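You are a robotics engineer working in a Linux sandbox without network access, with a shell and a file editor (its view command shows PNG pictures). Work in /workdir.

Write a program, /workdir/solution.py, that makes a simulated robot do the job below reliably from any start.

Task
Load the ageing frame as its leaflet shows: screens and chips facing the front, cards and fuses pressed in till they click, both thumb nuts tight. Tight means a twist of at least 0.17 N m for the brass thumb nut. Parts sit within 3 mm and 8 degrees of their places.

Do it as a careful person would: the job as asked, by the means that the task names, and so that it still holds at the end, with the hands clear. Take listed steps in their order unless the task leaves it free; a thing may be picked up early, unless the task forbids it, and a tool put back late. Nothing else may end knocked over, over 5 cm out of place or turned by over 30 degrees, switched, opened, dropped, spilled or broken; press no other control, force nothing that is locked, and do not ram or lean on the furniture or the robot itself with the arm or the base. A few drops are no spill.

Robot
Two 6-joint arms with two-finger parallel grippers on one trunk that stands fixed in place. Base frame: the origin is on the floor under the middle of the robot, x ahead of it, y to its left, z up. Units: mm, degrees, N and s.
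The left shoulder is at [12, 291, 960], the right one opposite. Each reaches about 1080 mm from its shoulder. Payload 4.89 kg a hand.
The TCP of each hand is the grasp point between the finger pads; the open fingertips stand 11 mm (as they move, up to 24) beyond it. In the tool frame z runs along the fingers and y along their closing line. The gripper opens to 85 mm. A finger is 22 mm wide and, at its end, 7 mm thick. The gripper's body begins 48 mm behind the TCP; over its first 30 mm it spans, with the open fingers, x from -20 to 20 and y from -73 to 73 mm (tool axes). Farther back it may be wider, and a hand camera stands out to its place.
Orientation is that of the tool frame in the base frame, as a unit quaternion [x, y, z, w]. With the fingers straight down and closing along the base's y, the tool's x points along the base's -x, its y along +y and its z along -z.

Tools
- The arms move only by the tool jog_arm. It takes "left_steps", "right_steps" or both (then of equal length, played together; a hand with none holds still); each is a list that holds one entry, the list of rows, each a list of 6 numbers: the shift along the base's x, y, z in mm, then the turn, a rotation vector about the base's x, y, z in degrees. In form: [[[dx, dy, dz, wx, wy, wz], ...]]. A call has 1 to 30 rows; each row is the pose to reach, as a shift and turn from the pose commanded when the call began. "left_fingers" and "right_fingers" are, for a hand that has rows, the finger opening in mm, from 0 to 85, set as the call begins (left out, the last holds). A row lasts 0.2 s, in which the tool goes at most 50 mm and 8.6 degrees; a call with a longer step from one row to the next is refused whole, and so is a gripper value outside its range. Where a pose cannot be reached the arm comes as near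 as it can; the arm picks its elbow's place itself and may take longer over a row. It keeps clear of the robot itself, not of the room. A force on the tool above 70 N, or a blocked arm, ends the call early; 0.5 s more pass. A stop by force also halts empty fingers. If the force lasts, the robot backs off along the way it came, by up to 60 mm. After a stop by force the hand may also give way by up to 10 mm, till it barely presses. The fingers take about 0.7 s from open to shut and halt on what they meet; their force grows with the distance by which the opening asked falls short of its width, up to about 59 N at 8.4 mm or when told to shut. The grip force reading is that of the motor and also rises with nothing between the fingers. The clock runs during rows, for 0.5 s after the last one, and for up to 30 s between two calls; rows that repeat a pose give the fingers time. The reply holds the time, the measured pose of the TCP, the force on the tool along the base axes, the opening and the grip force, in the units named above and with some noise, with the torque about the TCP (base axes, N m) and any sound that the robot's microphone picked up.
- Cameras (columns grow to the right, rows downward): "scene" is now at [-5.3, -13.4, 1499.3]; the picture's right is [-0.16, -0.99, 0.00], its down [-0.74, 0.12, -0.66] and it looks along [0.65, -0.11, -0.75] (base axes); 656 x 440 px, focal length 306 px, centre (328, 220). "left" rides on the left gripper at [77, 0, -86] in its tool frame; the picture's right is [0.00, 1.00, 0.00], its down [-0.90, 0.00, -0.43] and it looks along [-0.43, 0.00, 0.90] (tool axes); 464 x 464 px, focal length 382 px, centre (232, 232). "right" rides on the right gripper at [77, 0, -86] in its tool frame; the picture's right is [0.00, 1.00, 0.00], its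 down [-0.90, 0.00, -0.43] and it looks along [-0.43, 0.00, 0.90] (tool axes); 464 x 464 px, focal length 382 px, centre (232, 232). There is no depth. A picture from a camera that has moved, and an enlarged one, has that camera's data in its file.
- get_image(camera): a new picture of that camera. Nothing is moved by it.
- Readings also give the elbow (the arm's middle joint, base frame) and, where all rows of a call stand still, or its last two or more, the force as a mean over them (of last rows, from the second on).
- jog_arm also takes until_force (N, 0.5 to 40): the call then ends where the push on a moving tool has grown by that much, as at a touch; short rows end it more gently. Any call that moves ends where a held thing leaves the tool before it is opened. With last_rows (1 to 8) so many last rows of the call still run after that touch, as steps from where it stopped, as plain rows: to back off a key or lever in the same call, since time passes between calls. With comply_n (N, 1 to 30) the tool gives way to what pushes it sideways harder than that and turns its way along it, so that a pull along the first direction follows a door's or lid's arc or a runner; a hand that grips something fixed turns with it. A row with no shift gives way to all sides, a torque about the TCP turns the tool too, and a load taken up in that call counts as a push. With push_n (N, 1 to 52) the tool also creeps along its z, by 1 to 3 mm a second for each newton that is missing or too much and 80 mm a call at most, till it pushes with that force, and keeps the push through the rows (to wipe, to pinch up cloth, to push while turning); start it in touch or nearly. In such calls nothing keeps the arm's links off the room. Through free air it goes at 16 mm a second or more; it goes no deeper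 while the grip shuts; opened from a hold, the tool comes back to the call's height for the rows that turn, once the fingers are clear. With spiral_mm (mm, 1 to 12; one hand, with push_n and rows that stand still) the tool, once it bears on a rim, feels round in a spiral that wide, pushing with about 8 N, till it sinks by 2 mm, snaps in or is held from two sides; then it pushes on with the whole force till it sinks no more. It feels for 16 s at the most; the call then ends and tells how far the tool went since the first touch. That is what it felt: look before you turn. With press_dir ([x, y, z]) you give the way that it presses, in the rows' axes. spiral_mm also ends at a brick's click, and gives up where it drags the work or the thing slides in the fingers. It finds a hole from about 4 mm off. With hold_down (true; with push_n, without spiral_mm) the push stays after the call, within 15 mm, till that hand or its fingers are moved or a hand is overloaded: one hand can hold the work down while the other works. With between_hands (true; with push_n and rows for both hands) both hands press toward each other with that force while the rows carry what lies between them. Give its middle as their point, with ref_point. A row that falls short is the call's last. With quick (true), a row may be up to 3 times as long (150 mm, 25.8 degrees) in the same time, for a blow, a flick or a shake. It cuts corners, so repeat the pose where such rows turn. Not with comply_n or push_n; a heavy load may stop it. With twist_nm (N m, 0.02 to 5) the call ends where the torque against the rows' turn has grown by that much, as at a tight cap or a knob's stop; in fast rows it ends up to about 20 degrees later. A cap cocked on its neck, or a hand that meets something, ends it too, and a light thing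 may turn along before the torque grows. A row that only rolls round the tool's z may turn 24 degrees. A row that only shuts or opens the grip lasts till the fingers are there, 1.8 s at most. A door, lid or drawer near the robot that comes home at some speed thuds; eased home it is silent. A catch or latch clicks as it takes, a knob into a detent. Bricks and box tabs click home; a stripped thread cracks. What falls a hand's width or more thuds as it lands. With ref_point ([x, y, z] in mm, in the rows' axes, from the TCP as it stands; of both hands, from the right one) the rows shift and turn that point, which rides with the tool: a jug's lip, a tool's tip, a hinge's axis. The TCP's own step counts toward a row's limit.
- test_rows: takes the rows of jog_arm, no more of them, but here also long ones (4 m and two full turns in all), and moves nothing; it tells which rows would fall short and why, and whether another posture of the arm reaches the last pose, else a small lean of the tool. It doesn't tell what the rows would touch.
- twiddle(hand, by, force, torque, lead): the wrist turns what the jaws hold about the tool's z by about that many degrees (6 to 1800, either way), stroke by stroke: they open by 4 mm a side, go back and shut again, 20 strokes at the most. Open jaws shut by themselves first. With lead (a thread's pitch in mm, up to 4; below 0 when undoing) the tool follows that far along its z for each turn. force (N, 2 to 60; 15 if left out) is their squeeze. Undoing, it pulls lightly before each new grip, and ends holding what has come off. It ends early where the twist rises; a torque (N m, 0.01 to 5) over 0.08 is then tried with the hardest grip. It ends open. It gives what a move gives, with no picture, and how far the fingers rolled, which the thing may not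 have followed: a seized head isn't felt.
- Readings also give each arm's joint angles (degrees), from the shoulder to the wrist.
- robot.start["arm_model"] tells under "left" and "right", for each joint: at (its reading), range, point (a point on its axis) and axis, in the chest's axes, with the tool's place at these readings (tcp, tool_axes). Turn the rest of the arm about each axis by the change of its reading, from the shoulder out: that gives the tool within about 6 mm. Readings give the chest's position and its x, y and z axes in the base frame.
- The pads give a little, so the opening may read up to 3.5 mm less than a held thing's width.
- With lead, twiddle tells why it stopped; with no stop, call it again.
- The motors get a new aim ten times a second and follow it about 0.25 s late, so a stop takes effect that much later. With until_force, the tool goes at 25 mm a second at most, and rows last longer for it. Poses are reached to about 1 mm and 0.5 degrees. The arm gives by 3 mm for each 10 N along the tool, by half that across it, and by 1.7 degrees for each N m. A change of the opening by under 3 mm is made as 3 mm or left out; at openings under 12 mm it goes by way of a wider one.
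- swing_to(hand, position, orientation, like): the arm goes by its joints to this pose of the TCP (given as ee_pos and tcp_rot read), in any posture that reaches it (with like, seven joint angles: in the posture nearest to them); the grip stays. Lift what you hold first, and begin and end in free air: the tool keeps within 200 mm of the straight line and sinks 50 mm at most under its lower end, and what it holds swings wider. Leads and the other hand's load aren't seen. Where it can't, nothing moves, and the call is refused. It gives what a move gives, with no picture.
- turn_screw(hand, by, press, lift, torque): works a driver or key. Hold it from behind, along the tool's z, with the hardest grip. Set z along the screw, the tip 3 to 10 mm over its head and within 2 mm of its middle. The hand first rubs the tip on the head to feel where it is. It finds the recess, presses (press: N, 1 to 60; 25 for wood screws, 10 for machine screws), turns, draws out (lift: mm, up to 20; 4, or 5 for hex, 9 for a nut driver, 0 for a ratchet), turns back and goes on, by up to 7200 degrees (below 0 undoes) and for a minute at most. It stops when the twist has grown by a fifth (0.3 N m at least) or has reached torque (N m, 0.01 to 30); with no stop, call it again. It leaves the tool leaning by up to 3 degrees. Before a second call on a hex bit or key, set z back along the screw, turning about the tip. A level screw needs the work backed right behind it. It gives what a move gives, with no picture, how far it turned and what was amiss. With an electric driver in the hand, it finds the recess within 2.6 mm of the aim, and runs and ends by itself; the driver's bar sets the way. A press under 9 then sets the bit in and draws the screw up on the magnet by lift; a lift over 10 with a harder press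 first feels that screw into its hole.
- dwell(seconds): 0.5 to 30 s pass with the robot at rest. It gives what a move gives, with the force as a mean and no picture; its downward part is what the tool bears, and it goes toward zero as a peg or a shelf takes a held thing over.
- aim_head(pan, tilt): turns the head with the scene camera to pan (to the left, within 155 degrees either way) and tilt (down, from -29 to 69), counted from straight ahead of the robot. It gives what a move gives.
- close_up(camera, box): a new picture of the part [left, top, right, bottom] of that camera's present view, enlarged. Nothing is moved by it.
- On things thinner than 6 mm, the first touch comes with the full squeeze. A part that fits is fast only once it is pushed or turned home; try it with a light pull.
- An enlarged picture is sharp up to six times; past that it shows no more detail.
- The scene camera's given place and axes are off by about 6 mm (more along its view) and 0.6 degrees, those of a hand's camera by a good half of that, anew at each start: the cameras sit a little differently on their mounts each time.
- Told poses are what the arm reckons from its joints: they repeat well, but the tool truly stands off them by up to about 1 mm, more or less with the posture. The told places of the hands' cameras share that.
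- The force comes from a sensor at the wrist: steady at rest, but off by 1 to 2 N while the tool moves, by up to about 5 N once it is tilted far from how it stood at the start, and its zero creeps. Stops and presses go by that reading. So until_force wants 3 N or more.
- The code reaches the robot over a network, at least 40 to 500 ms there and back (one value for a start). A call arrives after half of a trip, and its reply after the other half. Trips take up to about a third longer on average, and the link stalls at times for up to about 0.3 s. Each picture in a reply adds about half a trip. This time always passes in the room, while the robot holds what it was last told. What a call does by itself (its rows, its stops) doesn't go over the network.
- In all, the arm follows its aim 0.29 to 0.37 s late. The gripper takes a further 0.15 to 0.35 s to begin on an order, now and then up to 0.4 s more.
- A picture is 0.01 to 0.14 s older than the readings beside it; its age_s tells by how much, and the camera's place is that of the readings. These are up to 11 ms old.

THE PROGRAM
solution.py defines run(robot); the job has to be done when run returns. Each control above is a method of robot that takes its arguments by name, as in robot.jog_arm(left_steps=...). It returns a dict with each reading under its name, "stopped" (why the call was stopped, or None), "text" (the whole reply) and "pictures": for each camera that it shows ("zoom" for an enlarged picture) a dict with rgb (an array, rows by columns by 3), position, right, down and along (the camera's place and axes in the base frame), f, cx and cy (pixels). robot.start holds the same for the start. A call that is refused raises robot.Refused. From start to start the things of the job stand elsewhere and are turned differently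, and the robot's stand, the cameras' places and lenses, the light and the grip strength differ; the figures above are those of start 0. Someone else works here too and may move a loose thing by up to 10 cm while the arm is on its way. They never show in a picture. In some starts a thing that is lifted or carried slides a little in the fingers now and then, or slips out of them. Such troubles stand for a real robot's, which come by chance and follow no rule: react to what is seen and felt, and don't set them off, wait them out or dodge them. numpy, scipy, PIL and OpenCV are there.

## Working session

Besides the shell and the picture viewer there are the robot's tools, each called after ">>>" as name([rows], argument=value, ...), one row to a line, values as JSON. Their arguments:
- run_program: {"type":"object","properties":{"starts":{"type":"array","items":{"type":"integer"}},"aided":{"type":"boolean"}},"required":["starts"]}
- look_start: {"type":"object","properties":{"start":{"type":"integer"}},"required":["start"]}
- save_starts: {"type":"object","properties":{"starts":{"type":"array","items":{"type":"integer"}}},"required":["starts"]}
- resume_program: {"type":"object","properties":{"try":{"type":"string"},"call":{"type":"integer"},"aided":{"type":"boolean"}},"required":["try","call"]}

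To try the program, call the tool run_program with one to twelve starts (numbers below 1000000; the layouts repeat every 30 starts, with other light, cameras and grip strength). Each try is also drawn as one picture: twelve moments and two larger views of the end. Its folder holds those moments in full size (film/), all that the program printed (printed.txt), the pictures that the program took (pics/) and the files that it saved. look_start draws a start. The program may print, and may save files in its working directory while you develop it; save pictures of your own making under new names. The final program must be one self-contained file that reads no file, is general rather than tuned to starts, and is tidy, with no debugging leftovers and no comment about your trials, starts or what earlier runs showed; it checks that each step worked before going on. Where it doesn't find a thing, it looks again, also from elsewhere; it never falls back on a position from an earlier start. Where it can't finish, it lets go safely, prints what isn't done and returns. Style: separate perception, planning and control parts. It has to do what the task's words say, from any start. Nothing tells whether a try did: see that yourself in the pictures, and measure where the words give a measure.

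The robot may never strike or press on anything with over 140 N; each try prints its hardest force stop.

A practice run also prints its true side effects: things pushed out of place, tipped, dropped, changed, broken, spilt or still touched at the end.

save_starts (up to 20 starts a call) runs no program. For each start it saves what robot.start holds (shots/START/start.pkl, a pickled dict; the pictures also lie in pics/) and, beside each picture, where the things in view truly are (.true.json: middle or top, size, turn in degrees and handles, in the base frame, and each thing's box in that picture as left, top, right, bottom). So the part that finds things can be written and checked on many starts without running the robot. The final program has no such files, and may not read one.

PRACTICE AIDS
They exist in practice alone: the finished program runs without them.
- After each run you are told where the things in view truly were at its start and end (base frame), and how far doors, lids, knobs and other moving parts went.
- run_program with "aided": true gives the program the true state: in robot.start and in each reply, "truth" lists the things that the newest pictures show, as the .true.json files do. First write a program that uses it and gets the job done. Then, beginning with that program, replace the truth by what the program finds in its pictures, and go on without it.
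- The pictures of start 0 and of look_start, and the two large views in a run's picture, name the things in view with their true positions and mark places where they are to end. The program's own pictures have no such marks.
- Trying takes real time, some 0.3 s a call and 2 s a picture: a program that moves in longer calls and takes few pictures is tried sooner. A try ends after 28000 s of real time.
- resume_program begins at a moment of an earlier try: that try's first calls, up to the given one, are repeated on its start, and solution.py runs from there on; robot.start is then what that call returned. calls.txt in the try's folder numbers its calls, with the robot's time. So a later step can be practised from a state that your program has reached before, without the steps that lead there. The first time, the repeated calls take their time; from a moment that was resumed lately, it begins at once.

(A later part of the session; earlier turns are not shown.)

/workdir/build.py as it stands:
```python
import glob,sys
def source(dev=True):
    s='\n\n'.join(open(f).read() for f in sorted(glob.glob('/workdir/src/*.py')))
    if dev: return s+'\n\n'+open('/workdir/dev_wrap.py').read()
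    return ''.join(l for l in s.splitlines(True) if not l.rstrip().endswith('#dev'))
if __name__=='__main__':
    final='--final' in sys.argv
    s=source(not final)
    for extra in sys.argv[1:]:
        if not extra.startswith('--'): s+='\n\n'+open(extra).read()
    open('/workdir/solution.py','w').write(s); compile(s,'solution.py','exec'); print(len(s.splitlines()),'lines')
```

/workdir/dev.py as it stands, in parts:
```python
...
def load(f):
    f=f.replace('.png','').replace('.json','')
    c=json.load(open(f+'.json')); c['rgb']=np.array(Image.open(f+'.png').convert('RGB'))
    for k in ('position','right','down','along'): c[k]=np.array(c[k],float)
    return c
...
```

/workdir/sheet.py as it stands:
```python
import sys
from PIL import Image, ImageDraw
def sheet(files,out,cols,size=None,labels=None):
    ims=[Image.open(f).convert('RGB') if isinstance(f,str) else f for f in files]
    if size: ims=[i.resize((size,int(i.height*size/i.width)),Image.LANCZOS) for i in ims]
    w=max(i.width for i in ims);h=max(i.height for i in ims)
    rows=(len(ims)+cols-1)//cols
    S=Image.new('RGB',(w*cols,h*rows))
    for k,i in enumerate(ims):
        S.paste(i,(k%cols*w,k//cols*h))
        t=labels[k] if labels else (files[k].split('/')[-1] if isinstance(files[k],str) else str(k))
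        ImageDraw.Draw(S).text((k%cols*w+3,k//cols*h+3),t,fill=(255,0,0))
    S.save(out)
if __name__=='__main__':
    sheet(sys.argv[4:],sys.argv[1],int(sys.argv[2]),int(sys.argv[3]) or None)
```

```bash
cd /workdir && cat src/57_planner.py src/70_control.py
```

```text
class Move:
    """One part's trip in one hand: to its seat, or, where seat is None, to a rest on the way."""

    def __init__(self, thing, arm, grip, target, seat, cost):
        self.thing, self.arm, self.grip, self.target, self.seat, self.cost = thing, arm, grip, target, seat, cost


class Planner:
    """Chooses the arm, the grip and the rests for a part. Of the arms it needs only their kinematic chains."""

    RELAY_COST, SECOND_ARM_COST, FAILURE_COST = 6.0, 4.0, 4.0

    def __init__(self, bench, arms):
        self.bench, self.arms = bench, arms

    def holding_cost(self, arm, grip, pose, obstacles):
        """How awkward it is to hold a part at a pose with a grip; infinite where it is out of reach or too tight."""
        tool = pose @ grip.pose
        lean = 180.0 - tilt_of(tool)
        if lean > 62 or abs(tool[2, 1]) > 0.6:
            return np.inf
        hand = hand_solids(grip.opening)
        if clearance(carried(tool, finger_solids(grip.width) + hand), obstacles, 1.0) < 0.3:
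            return np.inf
        way = [solid for height in (3, 15, 35) for solid in carried(over(tool, height), hand)]
        gap = clearance(way, obstacles, 3.0)
        joints = arm.chain.solve(tool) if gap > 0.5 else None
        if joints is None or arm.chain.solve(raised(tool, 35), relaxed=True) is None:
            return np.inf
        if clearance(arm.chain.solids(joints), obstacles, 5.0) < 5.0:
            return np.inf
        camera_low = max(-tool[2, 0], 0.0)
        return lean / 12 + 3 * camera_low + (3.0 - gap) + max(0.0, 25 - joints[2]) / 12 + abs(joints[5]) / 400

    def seating_cost(self, arm, grip, seat, pose, obstacles):
        """The same at a seat. A hard push wants the tool upright."""
        return self.holding_cost(arm, grip, pose, obstacles) + seat.clicks * (180.0 - tilt_of(pose @ grip.pose)) / 3

    def holds(self, thing):
        """Each arm with each grip, and what that choice costs by itself."""
        return [(arm, grip, grip.cost + k * self.SECOND_ARM_COST + self.FAILURE_COST * thing.failed.count(grip))
                for k, arm in enumerate(self.arms) for grip in GRIPS[thing.kind]]

    def direct_move(self, things, seat):
        """The cheapest way to bring one of these parts to a seat in one go, or None."""
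        best, least = None, np.inf
        for thing in things:
            obstacles = self.bench.obstacles([thing], unknown=True)
            for arm, grip, cost in self.holds(thing):
                cost += len(thing.failed)
                if cost + (180.0 - tilt_of(thing.pose @ grip.pose)) / 12 >= least:
                    continue
                cost += self.holding_cost(arm, grip, thing.pose, obstacles)
                for target in seat.poses(self.bench.frame) if cost < least else ():
                    total = cost + self.seating_cost(arm, grip, seat, target, obstacles)
                    if total < least:
                        best, least = Move(thing, arm, grip, target, seat, total), total
        return best

    def rests(self, thing):
        """Poses in which a part can be put down, to be taken again another way."""
        bench, kind = self.bench, thing.kind
        poses = [pose for _, pose in bench.holders if kind in CARDS and _ in (kind, PATTERN_CARD)]
        if kind is FUSE:
            lying = shift(z=2.6) @ turn(X * 90.0) @ shift(*-kind.middle)
            poses += [bench.frame @ shift(x, -45) @ turn(Z * yaw) @ lying for x in (-60, 0, 60) for yaw in (0, 45, -45)]
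            if bench.fuse_rack is not None:
                poses += [bench.fuse_rack @ shift(0, y, FUSE_IN_HOLDER) @ turn(Z * spin)
                          for y in FUSE_HOLDERS for spin in FACES]
        if kind in (CRADLE, BAR, NUT):
            poses += [bench.ground @ shift(x, y) @ turn(Z * yaw)
                      for x, y in ((0, -140), (-90, -140), (90, -140), (-210, 70), (-210, 130), (0, 145))
                      for yaw in (0, 90, 180, -90)]
        others = [solid for other in bench.things if other is not thing for solid in other.solids()]
        fixed = bench.obstacles([thing], unknown=True)
        return [pose for pose in poses if clearance(carried(pose, kind.bulk), others, 5.0) >= 5.0
                and (stands_in_holder(kind, pose)
                     or clearance(carried(raised(pose, 1.0), kind.bulk), fixed, 1.0) > 0.5)]

    def relayed_move(self, thing, seat):
        """The first move of the cheapest way to a seat by one or two rests, or None."""
        obstacles, holds = self.bench.obstacles([thing], unknown=True), self.holds(thing)
        seats = seat.poses(self.bench.frame)
        poses = [thing.pose] + self.rests(thing)
        costs = np.array([[self.holding_cost(arm, grip, pose, obstacles) for arm, grip, _ in holds] for pose in poses]
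                         + [[self.seating_cost(arm, grip, seat, pose, obstacles) for arm, grip, _ in holds]
                            for pose in seats])
        legs = costs[:, None] + costs[None] + [cost for _, _, cost in holds]
        to_go = legs.min(2)[:, -len(seats):].min(1)
        to_go = np.minimum(to_go, (legs.min(2) + to_go + self.RELAY_COST).min(1))
        totals = (legs[0] + to_go[:, None] + self.RELAY_COST + len(thing.failed))[1:-len(seats)]
        if not totals.size or totals.min() == np.inf:
            return None
        rest, hold = np.unravel_index(totals.argmin(), totals.shape)
        return Move(thing, *holds[hold][:2], poses[1 + rest], None, totals.min())

    def plan(self, seat):
        """The next move toward filling a seat, or None."""
        things = self.bench.loose(seat.kind)
        best = self.direct_move(things, seat)
        if best is None or best.cost > 2 * self.RELAY_COST + 4:
            moves = [best] + [self.relayed_move(thing, seat) for thing in things]
            best = min((move for move in moves if move), key=lambda move: move.cost, default=None)
        return best

    def is_free(self, arm, pose, opening):
        """Whether a hand can stand at a pose with room to spare."""
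        joints = arm.chain.solve(pose, relaxed=True)
        return joints is not None and clearance(carried(pose, hand_solids(opening)) + arm.chain.solids(joints),
                                                self.bench.obstacles(unknown=True), 8.0) >= 8.0

    def sighting(self, arm, tool, kind):
        """Pose near a grip, and opening, from which the hand's camera sees the part well."""
        back = 190 if kind is BAR else 55
        aside = shift(*carry(self.bench.frame, -45 * Y) - self.bench.frame[:3, 3]) if kind is DISPLAY else np.eye(4)
        for distance, rise in ((back, 0), (back, 20), (55, 20), (45, 40), (20, 60), (0, 60), (0, 90)):
            pose = aside @ raised(hover_pose(tool, distance), rise)
            if self.is_free(arm, pose, WIDE_OPEN):
                return pose, WIDE_OPEN
        return over(tool, 35), None

    def lookouts(self, point, distance, spins, camera_seats):
        """Arms and poses from which a hand's camera looks at a point, the handiest first."""
        for arm, lean, spin in itertools.product(self.arms, (0, 15, 30), spins):
            pose = viewpoint(arm.chain, camera_seats[arm], point, yaw_of(self.bench.frame) + spin, lean, distance)
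            if self.is_free(arm, pose, WIDE_OPEN):
                yield arm, pose

    def press_grip(self, arm, thing, spots):
        """The handiest way to set the shut fingers on a part's top at each of these spots, or None."""
        obstacles = self.bench.obstacles([thing], unknown=True)
        grips = [Grip((0, 0, 0), spin, lean, -11 * np.sin(np.radians(abs(lean))), 0, 0)
                 for spin in FACES + EDGES for lean in LEANS[:5]]
        costs = [sum(self.holding_cost(arm, grip, spot, obstacles) for spot in spots) for grip in grips]
        return grips[int(np.argmin(costs))] if min(costs) < np.inf else None

    def drag(self, thing):
        """The shortest way to drag a lying part into the open: the arm, its two poses and the part's. Or None."""
        bench, kind = self.bench, thing.kind
        obstacles = bench.obstacles([thing], unknown=True)
        solids = carried(raised(thing.pose, 1.0), kind.bulk)
        snug = min(clearance(solids, obstacles), 0.5) - 0.5
        start = np.r_[thing.middle[:2], np.concatenate(thing.solids())[:, 2].max()]
        headings = [yaw_of(bench.frame) + angle for angle in range(0, 360, 15)]
        for distance in range(2, 70, 2):
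            headings = [heading for heading in headings if snug <= clearance(
                carried(shift(*carry(turn(Z * heading), X * distance)), solids), obstacles, 1.0)]
            for heading in headings if distance > 10 else ():
                way = shift(*carry(turn(Z * heading), X * distance))
                goal = bench.laid_flat(kind, way @ thing.pose)
                outline = np.concatenate(carried(inverse(bench.frame) @ goal, kind.bulk))
                room = box(*np.column_stack([outline.min(0) - (16, 16, -1), outline.max(0) + (16, 16, 20)]))
                if clearance([carry(bench.frame, room)], obstacles, 1.0) > 0:
                    spots = [placed(start - Z, heading), way @ placed(start - Z, heading)]
                    for arm in self.arms:
                        grip = self.press_grip(arm, thing, spots)
                        if grip:
                            return arm, spots[0] @ grip.pose, spots[1] @ grip.pose, goal
        return None
# ======================================================================================================
# Control
# ======================================================================================================

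class Trouble(Exception):
    """Something that the job can't get past."""


class Link:
    """The robot's controls, with its newest readings. clicked tells that a catch was heard to take, and still holds."""

    def __init__(self, robot):
        self.robot, self.readings = robot, dict(robot.start)
        self.clicked = False

    def call(self, control, **arguments):
        reply = getattr(self.robot, control)(**arguments)
        self.readings.update(reply)
        heard = " ".join(line for line in reply["text"].splitlines() if line.startswith("heard"))
        for sound in re.findall("snap|click|pop", heard):
            self.clicked = sound != "pop"
        return reply


class Arm:
    """One arm. bias corrects its told poses, so that both arms agree on where the frame is."""

    RUN_UP = np.array([3.0, 3.0, 3.0, 1.2, 1.2, 1.2])

    def __init__(self, link, side):
        self.link, self.side = link, side
        self.chain = Chain(link.readings, side)
        self.bias = np.eye(4)
        self.bumps = 0

    def reading(self, name):
        return np.array(self.link.readings[f"{self.side}_{name}"], float)

    @property
    def pose(self):
        pose = shift(*self.reading("ee_pos"))
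        pose[:3, :3] = Rotation.from_quat(self.reading("tcp_rot")).as_matrix()
        return self.bias @ pose

    @property
    def width(self):
        return float(self.reading("grip_width"))

    def solids(self):
        joints = self.reading("joint angles")[self.chain.used]
        return carried(self.pose, hand_solids(self.width)) + self.chain.solids(joints)

    def play(self, poses, opening=None, **options):
        """Runs through poses, one row each, and gives the last reply."""
        if opening is not None:
            options[f"{self.side}_fingers"] = round(float(np.clip(opening, 0, WIDE_OPEN)), 1)
        origin = self.pose
        for first in range(0, len(poses), 30):
            part = poses[first:first + 30]
            rows = [step_between(origin, pose).round(3).tolist() for pose in part]
            reply = self.link.call("jog_arm", **{f"{self.side}_steps": [rows]}, **options)
            origin = part[-1]
            if reply["stopped"] or length(step_between(self.pose, origin)) > 20:
                break
        return reply

    def follow(self, poses, opening=None):
        """Runs through poses in free air. Tells whether it arrived."""
        reply = self.play(poses + poses[-1:], opening)
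        self.bumps += bool(reply["stopped"])
        if reply["stopped"] and self.bumps > 3:
            raise Trouble("the arm keeps running into something")
        return not reply["stopped"] and length(step_between(self.pose, poses[-1])) < 5.0

    def move(self, pose, stride, opening=None):
        return self.follow(paced([self.pose, pose], stride), opening)

    def settle(self, pose):
        """Comes to a pose as exactly as it can. The arm skips or rounds very short steps, so it takes a run-up."""
        for _ in range(3):
            self.follow(paced([self.pose, stepped(pose, self.RUN_UP)], 8.0) + [pose])
            miss = step_between(self.pose, pose)
            log('settle', miss)  #dev
            if length(miss[:2]) < 0.3 and length(miss[3:]) < 0.4:
                break

    def feel(self, pose, force, stride):
        """Moves straight to a pose, but stops at a touch. Tells whether it was stopped."""
        return bool(self.play(paced([self.pose, pose], stride), until_force=force)["stopped"])

    def shove(self, force, travel):
        """Pushes straight down till the force is reached, on something that may give by so much.

        The arm gives more along the tool than across it, so its aim leans a little the way of the tool.
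        """
        along = self.pose[:3, 2]
        way = -Z - 0.5 * along * along[2]
        self.feel(shift(*way / -way[2] * (max(travel, 0) + force / 2 + 4)) @ self.pose, force, force / 12)

    def press(self, force, way=(0, 0, 0), **options):
        """Pushes straight down with a force, and keeps that up along a way. The push stays till ease is called."""
        rows = [self.pose] * 3 + paced([self.pose, shift(*way) @ self.pose], 3.0)
        self.play(rows, push_n=force, press_dir=[0, 0, -1], **options)

    def ease(self):
        """Takes a push back."""
        for _ in range(3):
            if self.reading("ft_force")[2] > 5.0:
                self.press(2)

    def twiddle(self, by, torque, lead):
        return self.link.call("twiddle", hand=self.side, by=by, force=20, torque=torque, lead=lead)

    def set_fingers(self, opening):
        self.play([self.pose], opening)
        return self.width


class Camera:
    """The scene camera, or the one on an arm. mount corrects its told place."""

    def __init__(self, link, name, arms, arm=None):
        self.link, self.name, self.arms, self.arm = link, name, arms, arm
        self.whole = View(link.readings["pictures"][name])
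        self.seat = inverse(arm.pose) @ self.whole.told if arm else self.whole.told
        self.mount = None

    def look(self, points=None, margin=1.0, tiles=1):
        """A new picture. With points it is enlarged round them; it may be put together from tiles x tiles."""
        pose = self.arm.pose @ self.seat if self.arm else self.seat
        size, zoom, middle = self.whole.size, 1.0, self.whole.centre
        if points is not None:
            pixels = self.whole.project(points, pose if self.mount is None else pose @ self.mount) + 0.5
            zoom = min(6.0 / tiles, float(np.min(size / (margin * np.ptp(pixels, axis=0) + 1))))
            middle = (pixels.min(0) + pixels.max(0)) / 2
        if max(zoom, 1.0) * tiles < 1.15:
            picture = self.link.call("get_image", camera=self.name)["pictures"][self.name]
        else:
            extent = size / max(zoom, 1.0)
            corner = np.clip(middle - extent / 2, 0, size - extent)
            boxes = [np.r_[corner + extent * cell / tiles, corner + extent * np.add(cell, 1) / tiles]
                     for cell in itertools.product(range(tiles), repeat=2)]
            picture = stitched([self.link.call("close_up", camera=self.name, box=each.round(3).tolist())
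                                ["pictures"]["zoom"] for each in boxes])
        return View(picture, self.mount, [solid for arm in self.arms for solid in arm.solids()],
                    self.arm.bias if self.arm else None)
```

```bash
cd /workdir && cat src/74_station.py src/80_job.py
```

```text
class Station:
    """The robot at the bench: it takes its hands about, and keeps what is known of the bench up to date."""

    def __init__(self, robot):
        self.link = Link(robot)
        self.arms = [Arm(self.link, side) for side in ("right", "left")]
        self.scene = Camera(self.link, "scene", self.arms)
        self.cameras = {arm: Camera(self.link, arm.side, self.arms, arm) for arm in self.arms}
        self.bench = self.planner = None

    def travel(self, arm, pose, opening=None, load=(), but=(), stride=45.0):
        """Takes a hand to a pose, over whatever is in the way. Tells whether it arrived."""
        carrying = hand_solids(arm.width) + list(load) + ([] if opening is None else hand_solids(opening))
        obstacles = self.bench.obstacles(but, unknown=True) if self.bench else []
        route = find_route(arm.chain, arm.pose, pose, carrying, obstacles)
        if route is None:
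            log('NO ROUTE', arm.side, pose[:3, 3])  #dev
            return False
        up, across, down = paced(route[0], 20.0), paced(route[1], stride), paced(route[2], 20.0)
        if opening and clearance(carried(arm.pose, hand_solids(opening)), obstacles) < 10 and opening > arm.width + 3:
            return arm.follow(up) and arm.follow(across + across[-1:] + down, opening)
        return arm.follow(up + up[-1:] + across + across[-1:] + down, opening)

    def park(self, arms):
        for arm in arms:
            pose = shift(380, np.copysign(400, arm.chain.points[0, 1]), 1100) @ FINGERS_DOWN
            if length(step_between(arm.pose, pose)) > 10 and not self.travel(arm, pose):
                arm.move(raised(arm.pose, 80), 15)
                self.travel(arm, pose)

    def call_up(self, arm):
        """Makes an arm ready for work, with the other one out of its way."""
        self.park([other for other in self.arms if other is not arm])
        if self.cameras[arm].mount is None:
            fit = self.calibrate(arm, self.socket_views(arm), (1, 1, 0.7, 0.15))
            arm.bias = self.bench.frame @ inverse(fit.pose)

    def socket_views(self, arm):
        """Pictures of the frame's sockets from several sides."""
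        camera, frame, views = self.cameras[arm], self.bench.frame, []
        for x, spin, least_lean, distance in ((-70, 0, 0, 200), (80, 0, 0, 200), (6, 90, 0, 250), (6, 180, 25, 210),
                                              (-70, 180, 0, 200), (80, 180, 0, 200)):
            for lean in range(least_lean, 41, 10):
                pose = viewpoint(arm.chain, camera.seat, carry(frame, (x, 43, 0)), yaw_of(frame) + spin, lean, distance)
                if arm.chain.solve(pose) is not None and self.travel(arm, pose, WIDE_OPEN):
                    views.append(camera.look())
                    break
        return views

    def calibrate(self, arm, views, frame_spread):
        """Finds the place of an arm's camera, and the frame as that arm reckons."""
        hiding = carried(self.bench.frame, STUDS) + [solid for thing in self.bench.things for solid in thing.solids()]
        fit, self.cameras[arm].mount = calibrate_on_frame(views, self.bench.frame, frame_spread, (4, 0.5), hiding)
        log('calibrated', arm.side, fit.pose[:3, 3], yaw_of(fit.pose), fit.values, fit.support)  #dev
        return fit

    def feel_top(self, arm, spot):
        """Height of a surface, by a light touch with the shut fingers; None if it isn't near where it was seen."""
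        tool = spot @ FINGERS_DOWN @ shift(z=-tip_reach(0))
        if not self.travel(arm, raised(tool, 40), 0):
            return None
        arm.set_fingers(0)
        touched = arm.feel(raised(tool, 6), 4, 4.0) or arm.feel(raised(tool, -4), 4, 1.0)
        if touched:
            arm.press(6)
        off = arm.pose[2, 3] - tool[2, 3]
        log('feel top', touched, off)  #dev
        arm.move(raised(arm.pose, 30), 8)
        return spot[2, 3] + off if touched and abs(off) < 2.5 else None

    def set_up(self):
        """Finds the frame, first with the scene camera and then with a hand's, and calibrates both on it."""
        self.park(self.arms)
        view = self.scene.look()
        frame, score = find_frame([view], view.on_plane(view.centre, BENCH_HEIGHT + FRAME_HEIGHT), 399,
                                  range(-90, 91, 3), 3.0)
        view = self.scene.look(carry(frame, FRAME_BODY), 1.25)
        rough, score = find_frame([view], frame[:3, 3], 24, yaw_of(frame) + np.arange(-4, 4.1), 1.5)
        log('frame', rough[:3, 3], yaw_of(rough), score)  #dev
        if score < 0.5:
            raise Trouble("the frame wasn't found")
        self.bench = bench = Bench(rough)
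        self.planner = Planner(bench, self.arms)
        views = self.socket_views(self.arms[0])
        bench.frame, _ = find_frame(views, rough[:3, 3], 39, yaw_of(rough) + np.arange(-2, 2.1), 1.5)
        fit = self.calibrate(self.arms[0], views, (10, 10, 3, 1.5))
        if fit.support < 0.6:
            raise Trouble("the frame's sockets weren't made out")
        bench.frame = fit.pose
        top = self.feel_top(self.arms[0], bench.frame @ shift(0, -45))
        if top is not None:
            bench.frame = raised(bench.frame, top - bench.frame[2, 3])
            bench.frame = self.calibrate(self.arms[0], views, (3, 3, 0.05, 1.0)).pose
        apart = (bench.frame - rough)[:3, 3] @ view.told[:3, :3]
        _, self.scene.mount = calibrate_on_frame([view], bench.frame, (0.01,) * 4, (6, 0.6),
                                                 carried(bench.frame, STUDS), apart)

    def survey(self):
        """Finds the loose parts anew with the scene camera, and those that it misses with a hand's."""
        self.park(self.arms)
        bench = self.bench
        view = self.scene.look(carry(bench.ground, bench.AREA), tiles=2)
        if bench.leaflet is None:
            bench.leaflet = find_leaflet(view, bench)
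        bench.update(view, [kind for kind in KINDS if kind is not FUSE])
        if bench.fuse_rack is None:
            self.locate_fuse_rack(view)
        bench.update(view, [FUSE])
        self.search()
        bench.surveyed = True

    def locate_fuse_rack(self, view):
        """Looks closely at the places where the scene camera shows something like the fuses' rack."""
        bench = self.bench
        for rough in fuse_rack_candidates(view, bench):
            views = []
            for spins in ((0, 180), (90, -90)):
                camera = self.look_at(rough[:3, 3], 230, spins)
                if camera:
                    views.append(camera.look())
            fit = refine_fuse_rack(views, rough, bench.obstacles())
            log('rack', bench.local(fit.pose[:3, 3]), fit.values, fit.support)  #dev
            if fit.support > 0.45:
                bench.fuse_rack = fit.pose
                return

    def look_at(self, point, distance, spins=(0, 90, -90, 180)):
        """Brings a hand's camera to bear on a point, and gives that camera, or None."""
        seats = {arm: camera.seat for arm, camera in self.cameras.items()}
        for arm, pose in self.planner.lookouts(point, distance, spins, seats):
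            self.call_up(arm)
            if self.travel(arm, pose, WIDE_OPEN):
                return self.cameras[arm]
        return None

    def search(self):
        """Looks over the bench with a hand's camera till no part is missing."""
        bench = self.bench
        spots = sorted(carry(bench.ground, box((-260, -20, 220), (-110, 110), [0])),
                       key=lambda spot: length(spot - bench.last_loss))
        for spins, spot in itertools.product(((0, 90, -90, 180), (180, -90, 90)), spots):
            if not bench.missing():
                break
            log('search', [kind.name for kind in bench.missing()], bench.local(spot))  #dev
            camera = self.look_at(spot, 380, spins)
            if camera:
                bench.update(camera.look(tiles=2), bench.missing())

    def inspect(self, camera, thing):
        """Takes a close picture of a part and corrects its pose by it. Tells whether it was there."""
        bench, kind = self.bench, thing.kind
        view = camera.look(surroundings(thing, 16))
        hiding = bench.obstacles([thing])
        fit = resting_pose([view], kind, thing.pose, hiding)
        if thing.views and length(carry(fit.pose, kind.middle) - thing.middle) < 4:
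            fit = resting_pose([view] + thing.views[-2:], kind, fit.pose, hiding)
        else:
            thing.views = []
        log('inspect', kind.name, len(thing.views), show(self, fit.pose), 'moved', step_between(thing.pose, fit.pose), fit.support, fit.count)  #dev
        if fit.support < 0.5:
            bench.lose(thing)
            bench.update(camera.look(tiles=2))
            return False
        thing.pose = bench.settled(kind, fit.pose)
        if thing.lies:
            thing.views.append(view)
        bench.note_holder(thing)
        return True

    def study(self, thing):
        """Looks at a lying part from two sides, since it may lean on something."""
        for spins in ((0, 180), (90, -90)):
            camera = self.look_at(thing.middle, 200, spins)
            if camera and not self.inspect(camera, thing):
                return
        thing.studied = True

    def drag_free(self, thing):
        """Drags a lying part into the open with the shut fingers on its top. Tells whether there was a way to try."""
        plan = self.planner.drag(thing)
        if plan is None:
            return False
        arm, start, end, goal = plan
        log('DRAG', arm.side, show(self, start), show(self, end))  #dev
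        self.call_up(arm)
        if not self.travel(arm, raised(start, 25), 0):
            return False
        arm.settle(raised(start, 20))
        if arm.feel(raised(start, -6), 4, 1.5):
            arm.press(6, way=(end - start)[:3, 3])
            arm.ease()
            thing.pose = goal
        arm.move(raised(arm.pose, 30), 6)
        thing.studied, thing.views = False, []
        return True

    def seated_pose(self, view, thing, pose):
        """Fits a part near the pose where it should sit."""
        return refine_part([view], thing.kind, pose, pose @ shift(*thing.kind.middle), (3, 2, 3, 2, 4, 1.5),
                           self.bench.obstacles([thing]))

    def review(self, seats):
        """Looks the filled seats over, closely where there is a doubt. Empties those whose part is out of place."""
        bench = self.bench
        self.park(self.arms)
        overview = self.scene.look(carry(bench.frame, block(0, 0, *2 * np.array(FRAME_HALF), (0, 70))), 1.1)
        for seat in seats:
            thing = seat.thing
            fit = self.seated_pose(overview, thing, thing.pose)
            log('review', seat.name, step_between(thing.pose, fit.pose), fit.support, fit.count, bench.agreement(overview, thing))  #dev
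            for spins in ((0, 180), (90, -90), (180, 0)):
                if fit.support > 0.45 and sits_at(thing.pose, fit.pose):
                    break
                camera = self.look_at(thing.middle, 220, spins)
                if camera:
                    fit = self.seated_pose(camera.look(surroundings(thing, 16)), thing, thing.pose)
                    log('  closely', step_between(thing.pose, fit.pose), fit.support, fit.count)  #dev
            if fit.count > 40 and not (fit.support > 0.45 and sits_at(thing.pose, fit.pose)):
                print(f"{seat.name}: it is out of place")
                seat.thing = None
                bench.lose(thing)
# ======================================================================================================
# The job
# ======================================================================================================

class Job:
    MOVES_PER_SEAT, ROUNDS = 20, 3

    def __init__(self, robot):
        self.station = Station(robot)
        self.seats = leaflet_steps()

    def next_move(self, seat):
        """Plans the next move for a seat, after a new look at the bench if a part is missing or nothing suits."""
        station = self.station
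        for second_look in (False, True):
            if second_look or (station.bench.missing() and not station.bench.surveyed):
                station.survey()
            move = station.planner.plan(seat)
            doubtful = [move.thing] if move else station.bench.loose(seat.kind)
            for thing in doubtful:
                if thing.lies and not thing.studied:
                    station.study(thing)
                    return None
            if move:
                return move
        if any(thing.lies and station.drag_free(thing) for thing in station.bench.loose(seat.kind)):
            return None
        raise Trouble(f"no part for {seat.name} was found within reach")

    def fill(self, seat):
        for _ in range(self.MOVES_PER_SEAT):
            dump_state(self)  #dev
            move = self.next_move(seat)
            dump_state(self)  #dev
            try:
                if move:
                    log('MOVE', seat.name, 'seat' if move.seat else ('rest', show(self.station, move.target)), move.arm.side, move.grip.label, move.cost, 'from', show(self.station, move.thing.pose))  #dev
                    Trip(self.station, move).run()
            except Mishap as mishap:
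                print(f"{seat.name}: {mishap}")
                log('MISHAP', seat.name, str(mishap))  #dev
            if seat.thing:
                return
        raise Trouble(f"{seat.name} couldn't be fitted")

    def run(self):
        try:
            if self.station.bench is None:
                self.station.set_up()
            for _ in range(self.ROUNDS):
                for seat in self.seats:
                    if not seat.thing:
                        self.fill(seat)
                self.station.review(self.seats)
                if all(seat.thing for seat in self.seats):
                    break
        finally:
            self.station.park(self.station.arms)


def run(robot):
    robot = Logged(robot)  #dev
    job = Job(robot)
    try:
        job.run()
    except (Trouble, robot.Refused) as trouble:
        print(f"Stopped: {trouble}")
        log('STOPPED', str(trouble))  #dev
    undone = [seat.name for seat in job.seats if not seat.thing]
    print("Not done: " + ", ".join(undone) if undone else "The frame is loaded.")
```

```bash
cd /workdir && cat src/76_trip.py; cat dev_wrap.py; cat off.py; cat tmp/res.py
```

```text
class Mishap(Exception):
    """A move went wrong, or doesn't suit any more; the job looks again and plans anew."""


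class Trip:
    """Carries out one move: takes the part, brings it to its target and leaves it there."""

    TIGHT = 0.25
    RETRY_SHIFTS = ((0, 0), (0, 0), (0.9, 0), (-0.9, 0), (0, 0.9), (0, -0.9))

    def __init__(self, station, move):
        self.station, self.bench, self.planner = station, station.bench, station.planner
        self.thing, self.kind, self.arm, self.grip = move.thing, move.thing.kind, move.arm, move.grip
        self.target, self.seat = move.target, move.seat
        self.camera = station.cameras[self.arm]
        self.held = None

    def run(self):
        self.station.call_up(self.arm)
        self.sight()
        origin = self.thing.pose
        try:
            self.take()
            if self.seat and self.set_in():
                self.let_go()
                self.confirm()
            elif self.seat or not self.put_down(self.target):
                self.put_down(origin)
                self.fail("it didn't go in")
        finally:
            if self.held is not None:
                self.abandon()

    def fail(self, reason):
        self.thing.failed.append(self.grip)
        raise Mishap(reason)

    def go_to_sighting(self, pose):
        place, opening = self.planner.sighting(self.arm, pose @ self.grip.pose, self.kind)
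        return self.station.travel(self.arm, place, opening or self.grip.opening)

    def sight(self):
        """Looks at the part from near its grip, and makes sure that the grip still suits."""
        if not self.go_to_sighting(self.thing.pose):
            self.fail("there is no way to it")
        if not self.station.inspect(self.camera, self.thing):
            raise Mishap("it isn't there any more")
        obstacles = self.bench.obstacles([self.thing], unknown=True)
        if self.planner.holding_cost(self.arm, self.grip, self.thing.pose, obstacles) == np.inf:
            raise Mishap("the grip doesn't suit")

    def take(self):
        arm, grip, thing = self.arm, self.grip, self.thing
        tool = thing.pose @ grip.pose
        if not self.station.travel(arm, over(tool, 30), grip.opening):
            self.fail("there is no way to it")
        arm.settle(over(tool, 30))
        thing.views = []
        for height, stride in ((6, 4.0), (-2.5 * grip.by_touch, 1.0)):
            if arm.feel(over(arm.pose, over(tool, height)[2, 3] - arm.pose[2, 3]), 4, stride):
                break
        short = arm.pose[2, 3] - tool[2, 3]
        gripped = short < 1.5 and abs(arm.set_fingers(0) - grip.width) < 2.0
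        slack = inverse(arm.pose) @ tool
        log('take', short, arm.width, slack[:3, 3], rotvec_of(slack))  #dev
        if not gripped:
            self.let_go()
            thing.studied = False
            self.fail("the fingers didn't get hold of it")
        self.held = nudge(np.r_[slack[:3, 3], rotvec_of(slack)] * (1, 0, 1, 0, 1, 0)) @ inverse(grip.pose)
        self.lift(14)

    @property
    def part(self):
        """The held part's pose."""
        return self.arm.pose @ self.held

    def height_over(self, pose):
        return self.part[2, 3] - pose[2, 3]

    def lift(self, height):
        self.arm.ease()
        self.arm.move(raised(self.arm.pose, height), 4)
        self.check_hold()

    def check_hold(self):
        if self.arm.width < 0.5 * self.grip.width or self.arm.width < self.grip.width - 3:
            self.thing.pose = self.part
            self.bench.lose(self.thing)
            self.held = None
            self.arm.ease()
            self.arm.move(raised(self.arm.pose, 40), 10, self.grip.opening)
            raise Mishap("it slipped out of the fingers")

    def hover_height(self, pose, entry):
        """The least height over a pose at which the hand and the part have room to move sideways."""
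        solids = hand_solids(self.arm.width) + carried(self.held, self.kind.bulk)
        obstacles = self.bench.obstacles([self.thing])
        for height in entry + np.arange(8, 60, 6):
            if clearance(carried(raised(pose, height) @ inverse(self.held), solids), obstacles) >= 6.0:
                return height
        return entry + 8

    def bring(self, pose, height):
        """Carries the part to a height over a pose. Tells whether it arrived."""
        tool = raised(pose, height) @ inverse(self.held)
        arrived = (length(step_between(self.arm.pose, tool)) < 6
                   or self.station.travel(self.arm, tool, stride=35, load=carried(self.held, self.kind.bulk),
                                          but=[self.thing]))
        self.check_hold()
        return arrived

    def look_in_hand(self):
        """Measures how the part sits in the fingers. Gives the hand's picture."""
        arm, thing = self.arm, self.thing
        thing.pose = self.part
        points = surroundings(thing, 14)
        views = [self.camera.look(points), self.station.scene.look(points, 1.3)]
        fit = held_pose(views, self.kind, arm.pose, self.held, self.grip.width, self.bench.obstacles([thing]))
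        log('in hand', fit.values, fit.support, fit.count, 'truth', truth_off(self.station, thing))  #dev
        if fit.support > 0.4:
            thing.pose, self.held = fit.pose, inverse(arm.pose) @ fit.pose
        return views[0]

    def approach(self, pose, entry):
        """Lines the part up over a pose and lowers it till it touches. Tells whether it got there."""
        arm, bench = self.arm, self.bench
        hover = self.hover_height(pose, entry)
        if not self.bring(pose, hover):
            return False
        view = self.look_in_hand()
        if self.kind is FUSE or self.kind in CARDS:
            frame = frame_as_seen(view, bench.frame, [each for thing in bench.things for each in thing.solids()])
            log('frame as seen', frame.values, frame.support, frame.count)  #dev
            if frame.support > 0.7 and frame.count > 40:
                pose = frame.pose @ inverse(bench.frame) @ pose
        arm.settle(raised(pose, hover) @ inverse(self.held))
        log('above', show(self.station, self.part))  #dev
        for height, stride in ((entry + 2.5, 3.0), (-3.0, 1.0)):
            if arm.feel(raised(arm.pose, height - self.height_over(pose)), 4, stride):
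                break
        log('contact', show(self.station, self.part))  #dev
        self.check_hold()
        return True

    def back_out(self, pose, entry):
        self.lift(max(self.hover_height(pose, entry) - self.height_over(pose), 3.0))

    def lies_at(self, pose, height):
        """Whether a new look shows the held part in line with a pose, and no higher over it than this."""
        self.look_in_hand()
        off = step_between(pose, self.part)
        log('lies at', off)  #dev
        return length(off[:2]) < 2.5 and -2.5 < off[2] < height and length(off[3:]) < 6.0

    @property
    def clicked(self):
        return self.station.link.clicked

    def set_in(self):
        """Brings the part home in its seat. Tells whether it went in."""
        drive = self.push_in if self.seat.clicks else self.screw_down if self.kind is NUT else self.slip_in
        self.station.link.clicked = False
        for aside in self.RETRY_SHIFTS:
            if self.approach(shift(*self.bench.frame[:3, :2] @ aside) @ self.target, self.seat.entry):
                if drive(self.target, self.seat.entry):
                    return True
            self.back_out(self.target, self.seat.entry)
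        return False

    def push_in(self, pose, entry):
        """Pushes a card or a fuse into its socket. Tells whether it is in, with or without its click."""
        arm = self.arm
        for force, highest in ((12, entry + 3.0), (26, entry + 0.3), (40, entry)):
            if not self.clicked and self.height_over(pose) < highest:
                arm.shove(force, self.height_over(pose))
                log('push', force, show(self.station, self.part))  #dev
        arm.ease()
        log('eased', show(self.station, self.part))  #dev
        self.check_hold()
        return self.clicked or (self.height_over(pose) < entry - 2.5 and self.lies_at(pose, entry - 2.5))

    def find_opening(self, pose, entry):
        """If the part bears on the rim of its hole or slot: pushes lightly, and then feels round for it."""
        for options in ({}, {"spiral_mm": 2.5}):
            if entry - 2.5 < self.height_over(pose) < entry + 3.0:
                self.arm.press(10, **options)
                self.arm.ease()
                log('opening', options, show(self.station, self.part))  #dev
                self.check_hold()

    def slip_in(self, pose, entry):
        """Lets a part down onto its pins or into its slot. Tells whether it is down."""
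        self.find_opening(pose, entry)
        if self.height_over(pose) > 1.5:
            self.arm.feel(raised(self.arm.pose, -3 - self.height_over(pose)), 8, 1.0)
            log('deeper', show(self.station, self.part))  #dev
            self.check_hold()
        return self.lies_at(pose, 2.0)

    def screw_down(self, pose, entry):
        """Runs a nut down its stud. Tells whether it is tight; if it isn't, it is in the fingers again."""
        arm = self.arm
        self.find_opening(pose, entry)
        height = self.height_over(pose)
        if height > entry - 2.5:
            return False
        for _ in range(6):
            reply = arm.twiddle(1800, self.TIGHT, THREAD_PITCH)
            height = max(height - THREAD_PITCH * reply["fingers rolled"] / 360, 0.0)
            log('twiddle', reply['stopped'], height, show(self.station, self.part))  #dev
            if "torque asked for" in (reply["stopped"] or "") and height < 2.5:
                return True
            if self.height_over(pose) > height + 1.5:
                arm.feel(raised(arm.pose, height - self.height_over(pose)), 5, 2.0)
        for _ in range(4):
            arm.twiddle(-1800, 2 * self.TIGHT, -THREAD_PITCH)
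            if arm.width < self.grip.width + 2.5:
                return False
        self.let_go()
        raise Trouble("a thumb nut neither tightens nor comes off")

    def put_down(self, pose):
        """Leaves the part at a rest, or where it came from. Tells whether it did."""
        entry = (6.6 if self.kind is FUSE else 8.0) if stands_in_holder(self.kind, pose) else 0.0
        for _ in range(3):
            if self.approach(pose, max(entry, 4.0)) and (self.slip_in(pose, entry) if entry else True):
                self.thing.pose = self.bench.settled(self.kind, self.part)
                self.thing.studied = self.height_over(pose) < 1.5 and not self.seat
                self.let_go()
                return True
            self.back_out(pose, entry)
        return False

    def abandon(self):
        """Sets the part down on whatever is under it."""
        self.arm.ease()
        self.arm.feel(raised(self.arm.pose, self.bench.height - 2 - self.part[2, 3]), 5, 3.0)
        self.thing.pose, self.thing.studied = self.part, False
        self.let_go()

    def let_go(self):
        self.arm.ease()
        self.arm.set_fingers(self.grip.opening)
        self.held = None
        self.arm.move(over(self.arm.pose, 25), 6)

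    def press_home(self):
        """Presses on the part's top with the shut fingers till it clicks. Tells whether it is home."""
        arm, pose = self.arm, self.thing.pose @ shift(z=self.kind.height)
        grip = self.planner.press_grip(arm, self.thing, [pose])
        if grip is None or not self.station.travel(arm, raised(pose, 20) @ grip.pose, 0):
            return False
        arm.settle(raised(pose, 15) @ grip.pose)
        home = (self.target @ shift(z=self.kind.height) @ grip.pose)[2, 3]
        if arm.feel(raised(arm.pose, home - 2 - arm.pose[2, 3]), 5, 1.5):
            for force in (26, 40, 40):
                if not self.clicked:
                    arm.shove(force, 5.0)
            arm.ease()
        proud = arm.pose[2, 3] - home
        log('pressed home', self.clicked, proud)  #dev
        arm.move(raised(arm.pose, 25), 6)
        return self.clicked or abs(proud) < 1.0

    def confirm(self):
        """Looks whether the part sits in its seat, and presses it home if it hasn't clicked yet."""
        thing = self.thing
        thing.pose = self.target
        self.go_to_sighting(self.target)
        fit = self.station.seated_pose(self.camera.look(surroundings(thing, 16)), thing, self.target)
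        off = step_between(self.target, fit.pose)
        log('seated', show(self.station, fit.pose), fit.support, truth_near(self.station, thing))  #dev
        unclicked = self.seat.clicks and not self.clicked
        if fit.support < (0.72 if unclicked else 0.45):
            self.bench.lose(thing)
            raise Mishap("it isn't in its seat")
        thing.pose = fit.pose
        if not (sits_at(raised(self.target, off[2]), fit.pose) and self.press_home() if unclicked
                else sits_at(self.target, fit.pose)):
            self.fail("it doesn't sit right")
        thing.pose, thing.fitted, self.seat.thing = self.target, True, thing
import pickle, time, os, sys, traceback
np.set_printoptions(precision=2, suppress=True, linewidth=200)
DEV = {'n': 0, 't': 0.0, 'file': None, 'echo': False}
def _fmt(a):
    if isinstance(a, (float, np.floating)): return f'{a:.2f}'
    if isinstance(a, dict): return '{' + ', '.join(f'{k}:{_fmt(v)}' for k, v in a.items()) + '}'
    if isinstance(a, (list, tuple)): return '(' + ', '.join(_fmt(v) for v in a) + ')'
    return str(a)
def log(*a):
    line = f"[{DEV['n']} {DEV['t']:.0f}s] " + ' '.join(_fmt(x) for x in a)
    if DEV['echo']: print(line)
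    elif DEV['file']: DEV['file'].write(line + '\n'); DEV['file'].flush()
def _bare(r):
    r = dict(r); r['pictures'] = {k: {a: b for a, b in p.items() if a != 'rgb'} for k, p in (r.get('pictures') or {}).items()}
    return r
def show(station, p):
    q = inverse(station.bench.frame) @ p
    return np.r_[q[:3, 3], rotvec_of(q)]
def truth_near(station, thing):
    T = [t for t in station.link.readings.get('truth', []) if length(np.array(t['centre']) - thing.middle) < 32 and thing.kind.name.split()[-1] in t['name']]
    return [(station.bench.local(t['centre']), t['foot_top_z'], t['yaw'], t['tilt']) for t in T]
def truth_off(station, thing):
    k = thing.kind; pts = np.concatenate(k.bulk); mid = carry(thing.pose, (pts.min(0) + pts.max(0)) / 2)
    T = [t for t in station.link.readings.get('truth', []) if k.name.split()[-1] in t['name'] and length(np.array(t['centre']) - mid) < 22]
    return [(((np.array(t['centre']) - mid) @ thing.pose[:3, :3]).round(1), t['tilt'], round(tilt_of(thing.pose)), t['foot_top_z']) for t in T[:1]]
_SKIP = ('time_s', 'left_', 'right_', 'chest', 'head pan')
class Logged:
    def __init__(self, robot, first=0):
        self.robot, self.start, self.Refused = robot, robot.start, robot.Refused
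        DEV['n'] = first; DEV['file'] = open('log.txt', 'w'); self.out = open('replies.pkl', 'wb')
        pickle.dump((first, 'start', {}, _bare(robot.start)), self.out)
    def __getattr__(self, name):
        def call(**kw):
            try: r = getattr(self.robot, name)(**kw)
            except self.Refused as e:
                log('REFUSED', name, e); raise
            DEV['n'] += 1; DEV['t'] = r.get('time_s', DEV['t'])
            pickle.dump((DEV['n'], name, kw, _bare(r)), self.out); self.out.flush()
            words = ' | '.join(l for l in r['text'].splitlines() if l.strip() and not l.startswith(_SKIP) and 'joints allow' not in l).replace('the force on the tool changed by as much as was asked; the commanded pose now lies on the row\'s line, as far along as the tool got', 'touch')
            if name not in ('get_image', 'close_up'):
                side = kw.get('hand') or ('left' if 'left_steps' in kw else 'right')
                opts = {k: v for k, v in kw.items() if not k.endswith('_steps')}
                rows = kw.get(side + '_steps', [[]])[0]
                log('  >', name, side[0], len(rows), opts, np.array(r[side + '_ee_pos']), 'F', np.array(r[side + '_ft_force']), 'M', np.array(r[side + '_moment']), 'w', r[side + '_grip_width'], 'g', r[side + '_gripper_force'], words[:400])
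            return r
        return call
def dump_state(job):
    st, b = job.station, job.station.bench
    if not DEV['file'] or b is None: return
    state = dict(frame=b.frame, rack=b.fuse_rack, leaflet=b.leaflet, holders=[(k.name, p) for k, p in b.holders], surveyed=b.surveyed,
                 things=[(t.kind.name, t.pose, t.fitted, t.studied) for t in b.things],
                 seats=[None if s.thing is None else b.things.index(s.thing) for s in job.seats],
                 cams=[(c.mount, c.seat) for c in [st.scene] + list(st.cameras.values())], bias=[a.bias for a in st.arms])
    with open('states.pkl', 'ab') as f: pickle.dump((DEV['n'], state), f)
def states_of(run):
    import glob
    r, _, s = str(run).partition(':'); out = {}
    with open(glob.glob(f'/workdir/runs/{int(r):03d}_start{s or "*"}')[0] + '/states.pkl', 'rb') as f:
        while True:
            try: n, state = pickle.load(f); out[n] = state
            except EOFError: return out
def load_state(job, run, n):
    states = states_of(run); state = states[max(k for k in states if k <= n)]
    st = job.station; kinds = {k.name: k for k in KINDS}
    b = st.bench = Bench(state['frame']); st.planner = Planner(b, st.arms)
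    b.fuse_rack, b.leaflet, b.surveyed = state['rack'], state['leaflet'], state['surveyed']
    b.holders = [(kinds[k], p) for k, p in state['holders']]
    for k, p, fitted, studied in state['things']:
        t = Thing(kinds[k], p); t.fitted, t.studied = fitted, studied; b.things.append(t)
    for s, k in zip(job.seats, state['seats']): s.thing = None if k is None else b.things[k]
    for c, (mount, seat) in zip([st.scene] + list(st.cameras.values()), state['cams']): c.mount, c.seat = mount, seat
    for a, bias in zip(st.arms, state['bias']): a.bias = bias
def resumed(robot, run, n):
    import glob, json
    from PIL import Image
    r, _, s = str(run).partition(':'); folder = glob.glob(f'/workdir/runs/{int(r):03d}_start{s or "*"}')[0]
    first = pickle.load(open(folder + '/replies.pkl', 'rb'))[3]
    start = dict(first); start.update({k: v for k, v in robot.start.items() if k not in ('pictures', 'arm_model')})
    start['pictures'] = {k: dict(p, rgb=np.full((440, 656, 3) if k == 'scene' else (464, 464, 3), 128, np.uint8)) for k, p in first['pictures'].items()}
    robot = Logged(robot, n); robot.start = start
    job = Job(robot); load_state(job, run, n)
    return job
"""exec(open('off.py').read()): the program's names plus replay helpers."""
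import sys; sys.path.insert(0,'/workdir')
import build,replay,dev
exec(build.source()); DEV['echo']=True
Logged=lambda r,*a:r
VIEWS={}
_look=Camera.look
def _spy(self,*a,**k):
    v=_look(self,*a,**k); VIEWS[self.link.robot.dev.get('n')]=v; DEV['n']=self.link.robot.dev.get('n'); return v
Camera.look=_spy
class Still:
    """A robot that stands at one call of a logged try."""
    def __init__(s,run): s.R=replay.replies(run); s.by={n:(name,kw,r) for n,name,kw,r in s.R}; s.start=replay.full(s.R[0][3]); s.dev={}
def view_at(still,job,n,cam,parts=1):
    for k in sorted(still.by):
        if k<=n: job.link.readings.update(still.by[k][2])
    ps=[replay.picture(list(still.by[k][2]['pictures'].values())[0]) for k in range(n-parts+1,n+1)]
    return View(stitched(ps) if parts>1 else ps[0],cam.mount,[s for a in job.arms for s in a.solids()])
def station_of(run):
    """The station after its set-up in a logged try, and that try's calls."""
    e=DEV['echo']; DEV['echo']=False
    job=Job(replay.Replay(run)); job.station.set_up(); job.station.survey(); DEV['echo']=e
    return job.station, Still(run)
def seen(st,S,n,cam='right',parts=1):
    return view_at(S,st,n,st.scene if cam=='scene' else [c for c in st.cameras.values() if c.name==cam][0],parts)
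def at(st,six): return st.bench.frame@nudge(np.array(six,float))
def dry(st,verbose=True):
    """Plans the whole job on the bench as known, as if every move worked."""
    import time,copy
    out=[]
    for seat in leaflet_steps():
        for _ in range(5):
            t=time.time(); m=st.planner.plan(seat); t=time.time()-t
            if m is None: print('  NONE',seat.name,[st.bench.local(x.middle).round() for x in st.bench.loose(seat.kind)]); break
            if verbose or not m.seat or m.cost>6: print(' ',seat.name,'seat' if m.seat else ('rest',show(st,m.target).round()),m.arm.side,_fmt(m.grip.label),round(m.cost,1),'from',st.bench.local(m.thing.middle).round(),f'{t:.1f}s')
            m.thing.pose=m.target
            if m.seat: m.thing.fitted=True; break
def job_at(run,n):
    """The job with the state dumped at or before call n of a logged try, and that try's calls."""
    S=Still(run); job=Job(S); load_state(job,run,n)
    for k in sorted(S.by):
        if k<=n: job.station.link.readings.update(S.by[k][2])
    return job,job.station,S
def held_cases(pattern='*'):
    import glob,pickle
    kinds={k.name:k for k in KINDS}
    for f in sorted(glob.glob(f'/workdir/tmp/held_{pattern}.pkl')):
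        for c in pickle.load(open(f,'rb')):
            c['kind']=kinds[c['kind']]; yield c
def views_of(c): return [View(replay.picture(p),m,bl,bi) for p,m,bl,bi in c['views']]
def crop(v,solids_list,points,size=400,cue=None):
    px=v.project(points); mid=(px.min(0)+px.max(0))/2; half=max(np.ptp(px,axis=0).max()*.65,30); k=size/(2*half)
    src=np.clip(v.rgb*min(3,150/np.percentile(v.rgb,70)),0,255) if cue is None else np.dstack([np.clip(cue*255,0,255)]*3)
    M=np.array([[k,0,size/2-k*mid[0]],[0,k,size/2-k*mid[1]]])
    im=cv2.warpAffine(src.astype(np.uint8),M,(size,size),flags=cv2.INTER_CUBIC)
    for solids,col in solids_list:
        for s in solids:
            cv2.polylines(im,[np.round((np.clip(v.hull(s)[1],-3000,3000)*k+M[:,2])*16).astype(np.int32)],True,col,1,cv2.LINE_AA,4)
    return im
def run(robot):
    job = resumed(robot, '19:1', 246)
    job.seats = job.seats[:9]
    job.ROUNDS = 1
    try: job.run()
    except (Trouble, robot.Refused) as trouble: log('STOPPED', str(trouble))
```

```bash
cd /workdir && ls shots | head -40 && ls shots/2 shots/2/pics && python3 -c "
import json
d=json.load(open('shots/2/pics/000_scene.true.json'))
print(type(d))
T=d if isinstance(d,list) else d.get('things',d)
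for t in T: print(t)
" | cut -c1-330
```

```text
0
1
10
11
12
13
14
15
16
17
18
19
2
20
21
3
4
5
6
7
8
9
shots/2:
pics
start.pkl

shots/2/pics:
000_left.json
000_left.png
000_left.true.json
000_right.json
000_right.png
000_right.true.json
000_scene.json
000_scene.png
000_scene.true.json
<class 'dict'>
{'name': 'brown module cradle', 'centre': [591.0, 9.0, 766.0], 'size': [122.0, 20.0, 52.0], 'yaw': -37.0, 'tilt': 0, 'foot_top_z': [740.0, 792.0], 'box': [278, 234, 305, 269]}
{'name': 'burn-in display', 'centre': [493.0, -120.0, 774.0], 'size': [84.0, 60.0, 2.0], 'yaw': -45.0, 'tilt': 90, 'foot_top_z': [744.0, 804.0], 'box': [329, 257, 347, 283]}
{'name': 'brown module cradle', 'centre': [635.0, 43.0, 766.0], 'size': [122.0, 20.0, 52.0], 'yaw': -45.0, 'tilt': 0, 'foot_top_z': [740.0, 792.0], 'box': [264, 226, 295, 258]}
{'name': 'burn-in display', 'centre': [518.0, -96.0, 774.0], 'size': [84.0, 60.0, 2.0], 'yaw': -45.0, 'tilt': 90, 'foot_top_z': [744.0, 804.0], 'box': [320, 251, 338, 277]}
{'name': 'brown module cradle', 'centre': [713.0, 80.0, 766.0], 'size': [122.0, 20.0, 52.0], 'yaw': 141.0, 'tilt': 0, 'foot_top_z': [740.0, 792.0], 'box': [254, 215, 282, 241]}
{'name': 'burn-in display', 'centre': [542.0, -72.0, 774.0], 'size': [84.0, 60.0, 2.0], 'yaw': -45.0, 'tilt': 90, 'foot_top_z': [744.0, 804.0], 'box': [310, 246, 328, 271]}
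{'name': 'brown module cradle', 'centre': [747.0, 198.0, 766.0], 'size': [122.0, 20.0, 52.0], 'yaw': 179.0, 'tilt': 0, 'foot_top_z': [740.0, 792.0], 'box': [225, 210, 237, 238]}
{'name': 'burn-in display', 'centre': [566.0, -48.0, 774.0], 'size': [84.0, 60.0, 2.0], 'yaw': -45.0, 'tilt': 90, 'foot_top_z': [744.0, 804.0], 'box': [301, 241, 319, 265]}
{'name': 'red clamp bar', 'centre': [860.0, -97.0, 744.0], 'size': [286.0, 16.0, 8.0], 'yaw': -41.0, 'tilt': 0, 'foot_top_z': [740.0, 748.0], 'box': [290, 173, 337, 218]}
{'name': 'purple blade fuse', 'centre': [803.0, -448.0, 745.0], 'size': [19.0, 5.0, 19.0], 'yaw': 166.0, 'tilt': 82, 'foot_top_z': [739.0, 752.0]}
{'name': 'green driver card', 'centre': [918.0, -323.0, 766.0], 'size': [34.0, 8.0, 44.0], 'yaw': -45.0, 'tilt': 3, 'foot_top_z': [744.0, 788.0], 'box': [368, 168, 375, 180]}
{'name': 'purple blade fuse', 'centre': [822.0, -401.0, 755.0], 'size': [19.0, 5.0, 19.0], 'yaw': -45.0, 'tilt': 0, 'foot_top_z': [745.0, 764.0]}
{'name': 'green driver card', 'centre': [942.0, -299.0, 766.0], 'size': [34.0, 8.0, 44.0], 'yaw': -45.0, 'tilt': 3, 'foot_top_z': [744.0, 788.0], 'box': [361, 164, 368, 176]}
{'name': 'purple blade fuse', 'centre': [846.0, -377.0, 755.0], 'size': [19.0, 5.0, 19.0], 'yaw': -45.0, 'tilt': 0, 'foot_top_z': [745.0, 764.0]}
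{'name': 'green driver card', 'centre': [991.0, -251.0, 766.0], 'size': [34.0, 8.0, 44.0], 'yaw': -45.0, 'tilt': 3, 'foot_top_z': [744.0, 788.0], 'box': [347, 159, 353, 170]}
{'name': 'purple blade fuse', 'centre': [870.0, -353.0, 755.0], 'size': [19.0, 5.0, 19.0], 'yaw': -45.0, 'tilt': 0, 'foot_top_z': [745.0, 764.0]}
```

```bash
cd /workdir && ls runs | tail -30 && cat build.py && cat lg.sh && cat pic.py
```

```text
010_start0
011_start0
012_start0
013_start0
014_start0
014_start9
015_start0
015_start21
015_start4
016_start0
017_start0
018_start0
018_start4
019_start1
019_start10
019_start13
019_start21
020_start1
021_start11
021_start12
021_start14
021_start15
021_start16
021_start17
021_start2
021_start3
021_start5
021_start6
021_start7
021_start8
import glob,sys
def source(dev=True):
    s='\n\n'.join(open(f).read() for f in sorted(glob.glob('/workdir/src/*.py')))
    if dev: return s+'\n\n'+open('/workdir/dev_wrap.py').read()
    return ''.join(l for l in s.splitlines(True) if not l.rstrip().endswith('#dev'))
if __name__=='__main__':
    final='--final' in sys.argv
    s=source(not final)
    for extra in sys.argv[1:]:
        if not extra.startswith('--'): s+='\n\n'+open(extra).read()
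    open('/workdir/solution.py','w').write(s); compile(s,'solution.py','exec'); print(len(s.splitlines()),'lines')
#!/bin/bash
# lg.sh run:start from to [width]: the log between two calls; Q=1 leaves out the robot's calls
r=${1%%:*}; s=${1##*:}; [ "$r" = "$1" ] && s='*'
awk -v a=$2 -v b=$3 '{n=substr($1,2)+0; if ($1 !~ /^\[/ || (n>=a && n<=b)) print}' /workdir/runs/$(printf %03d $r)_start$s/log.txt | ( [ -n "$Q" ] && grep -v '\]  *> ' || cat ) | sed 's/jog_arm //; s/\(right\|left\)_fingers/f/; s/\.00\b//g; s/  */ /g; s/press_dir:(0, 0, -1)//' | cut -c1-${4:-200}
import sys,replay
from sheet import sheet
# pic.py run cols size call call ... : contact sheet of the pictures of these calls -> tmp/a.png
R={n:r for n,name,kw,r in replay.replies(sys.argv[1])}
ns=[int(a) for a in sys.argv[4:]]
fs=[(n,p['file']) for n in ns for p in R[n]['pictures'].values()]
sheet([f for n,f in fs],'tmp/a.png',int(sys.argv[2]),int(sys.argv[3]) or None,[str(n) for n,f in fs])
```

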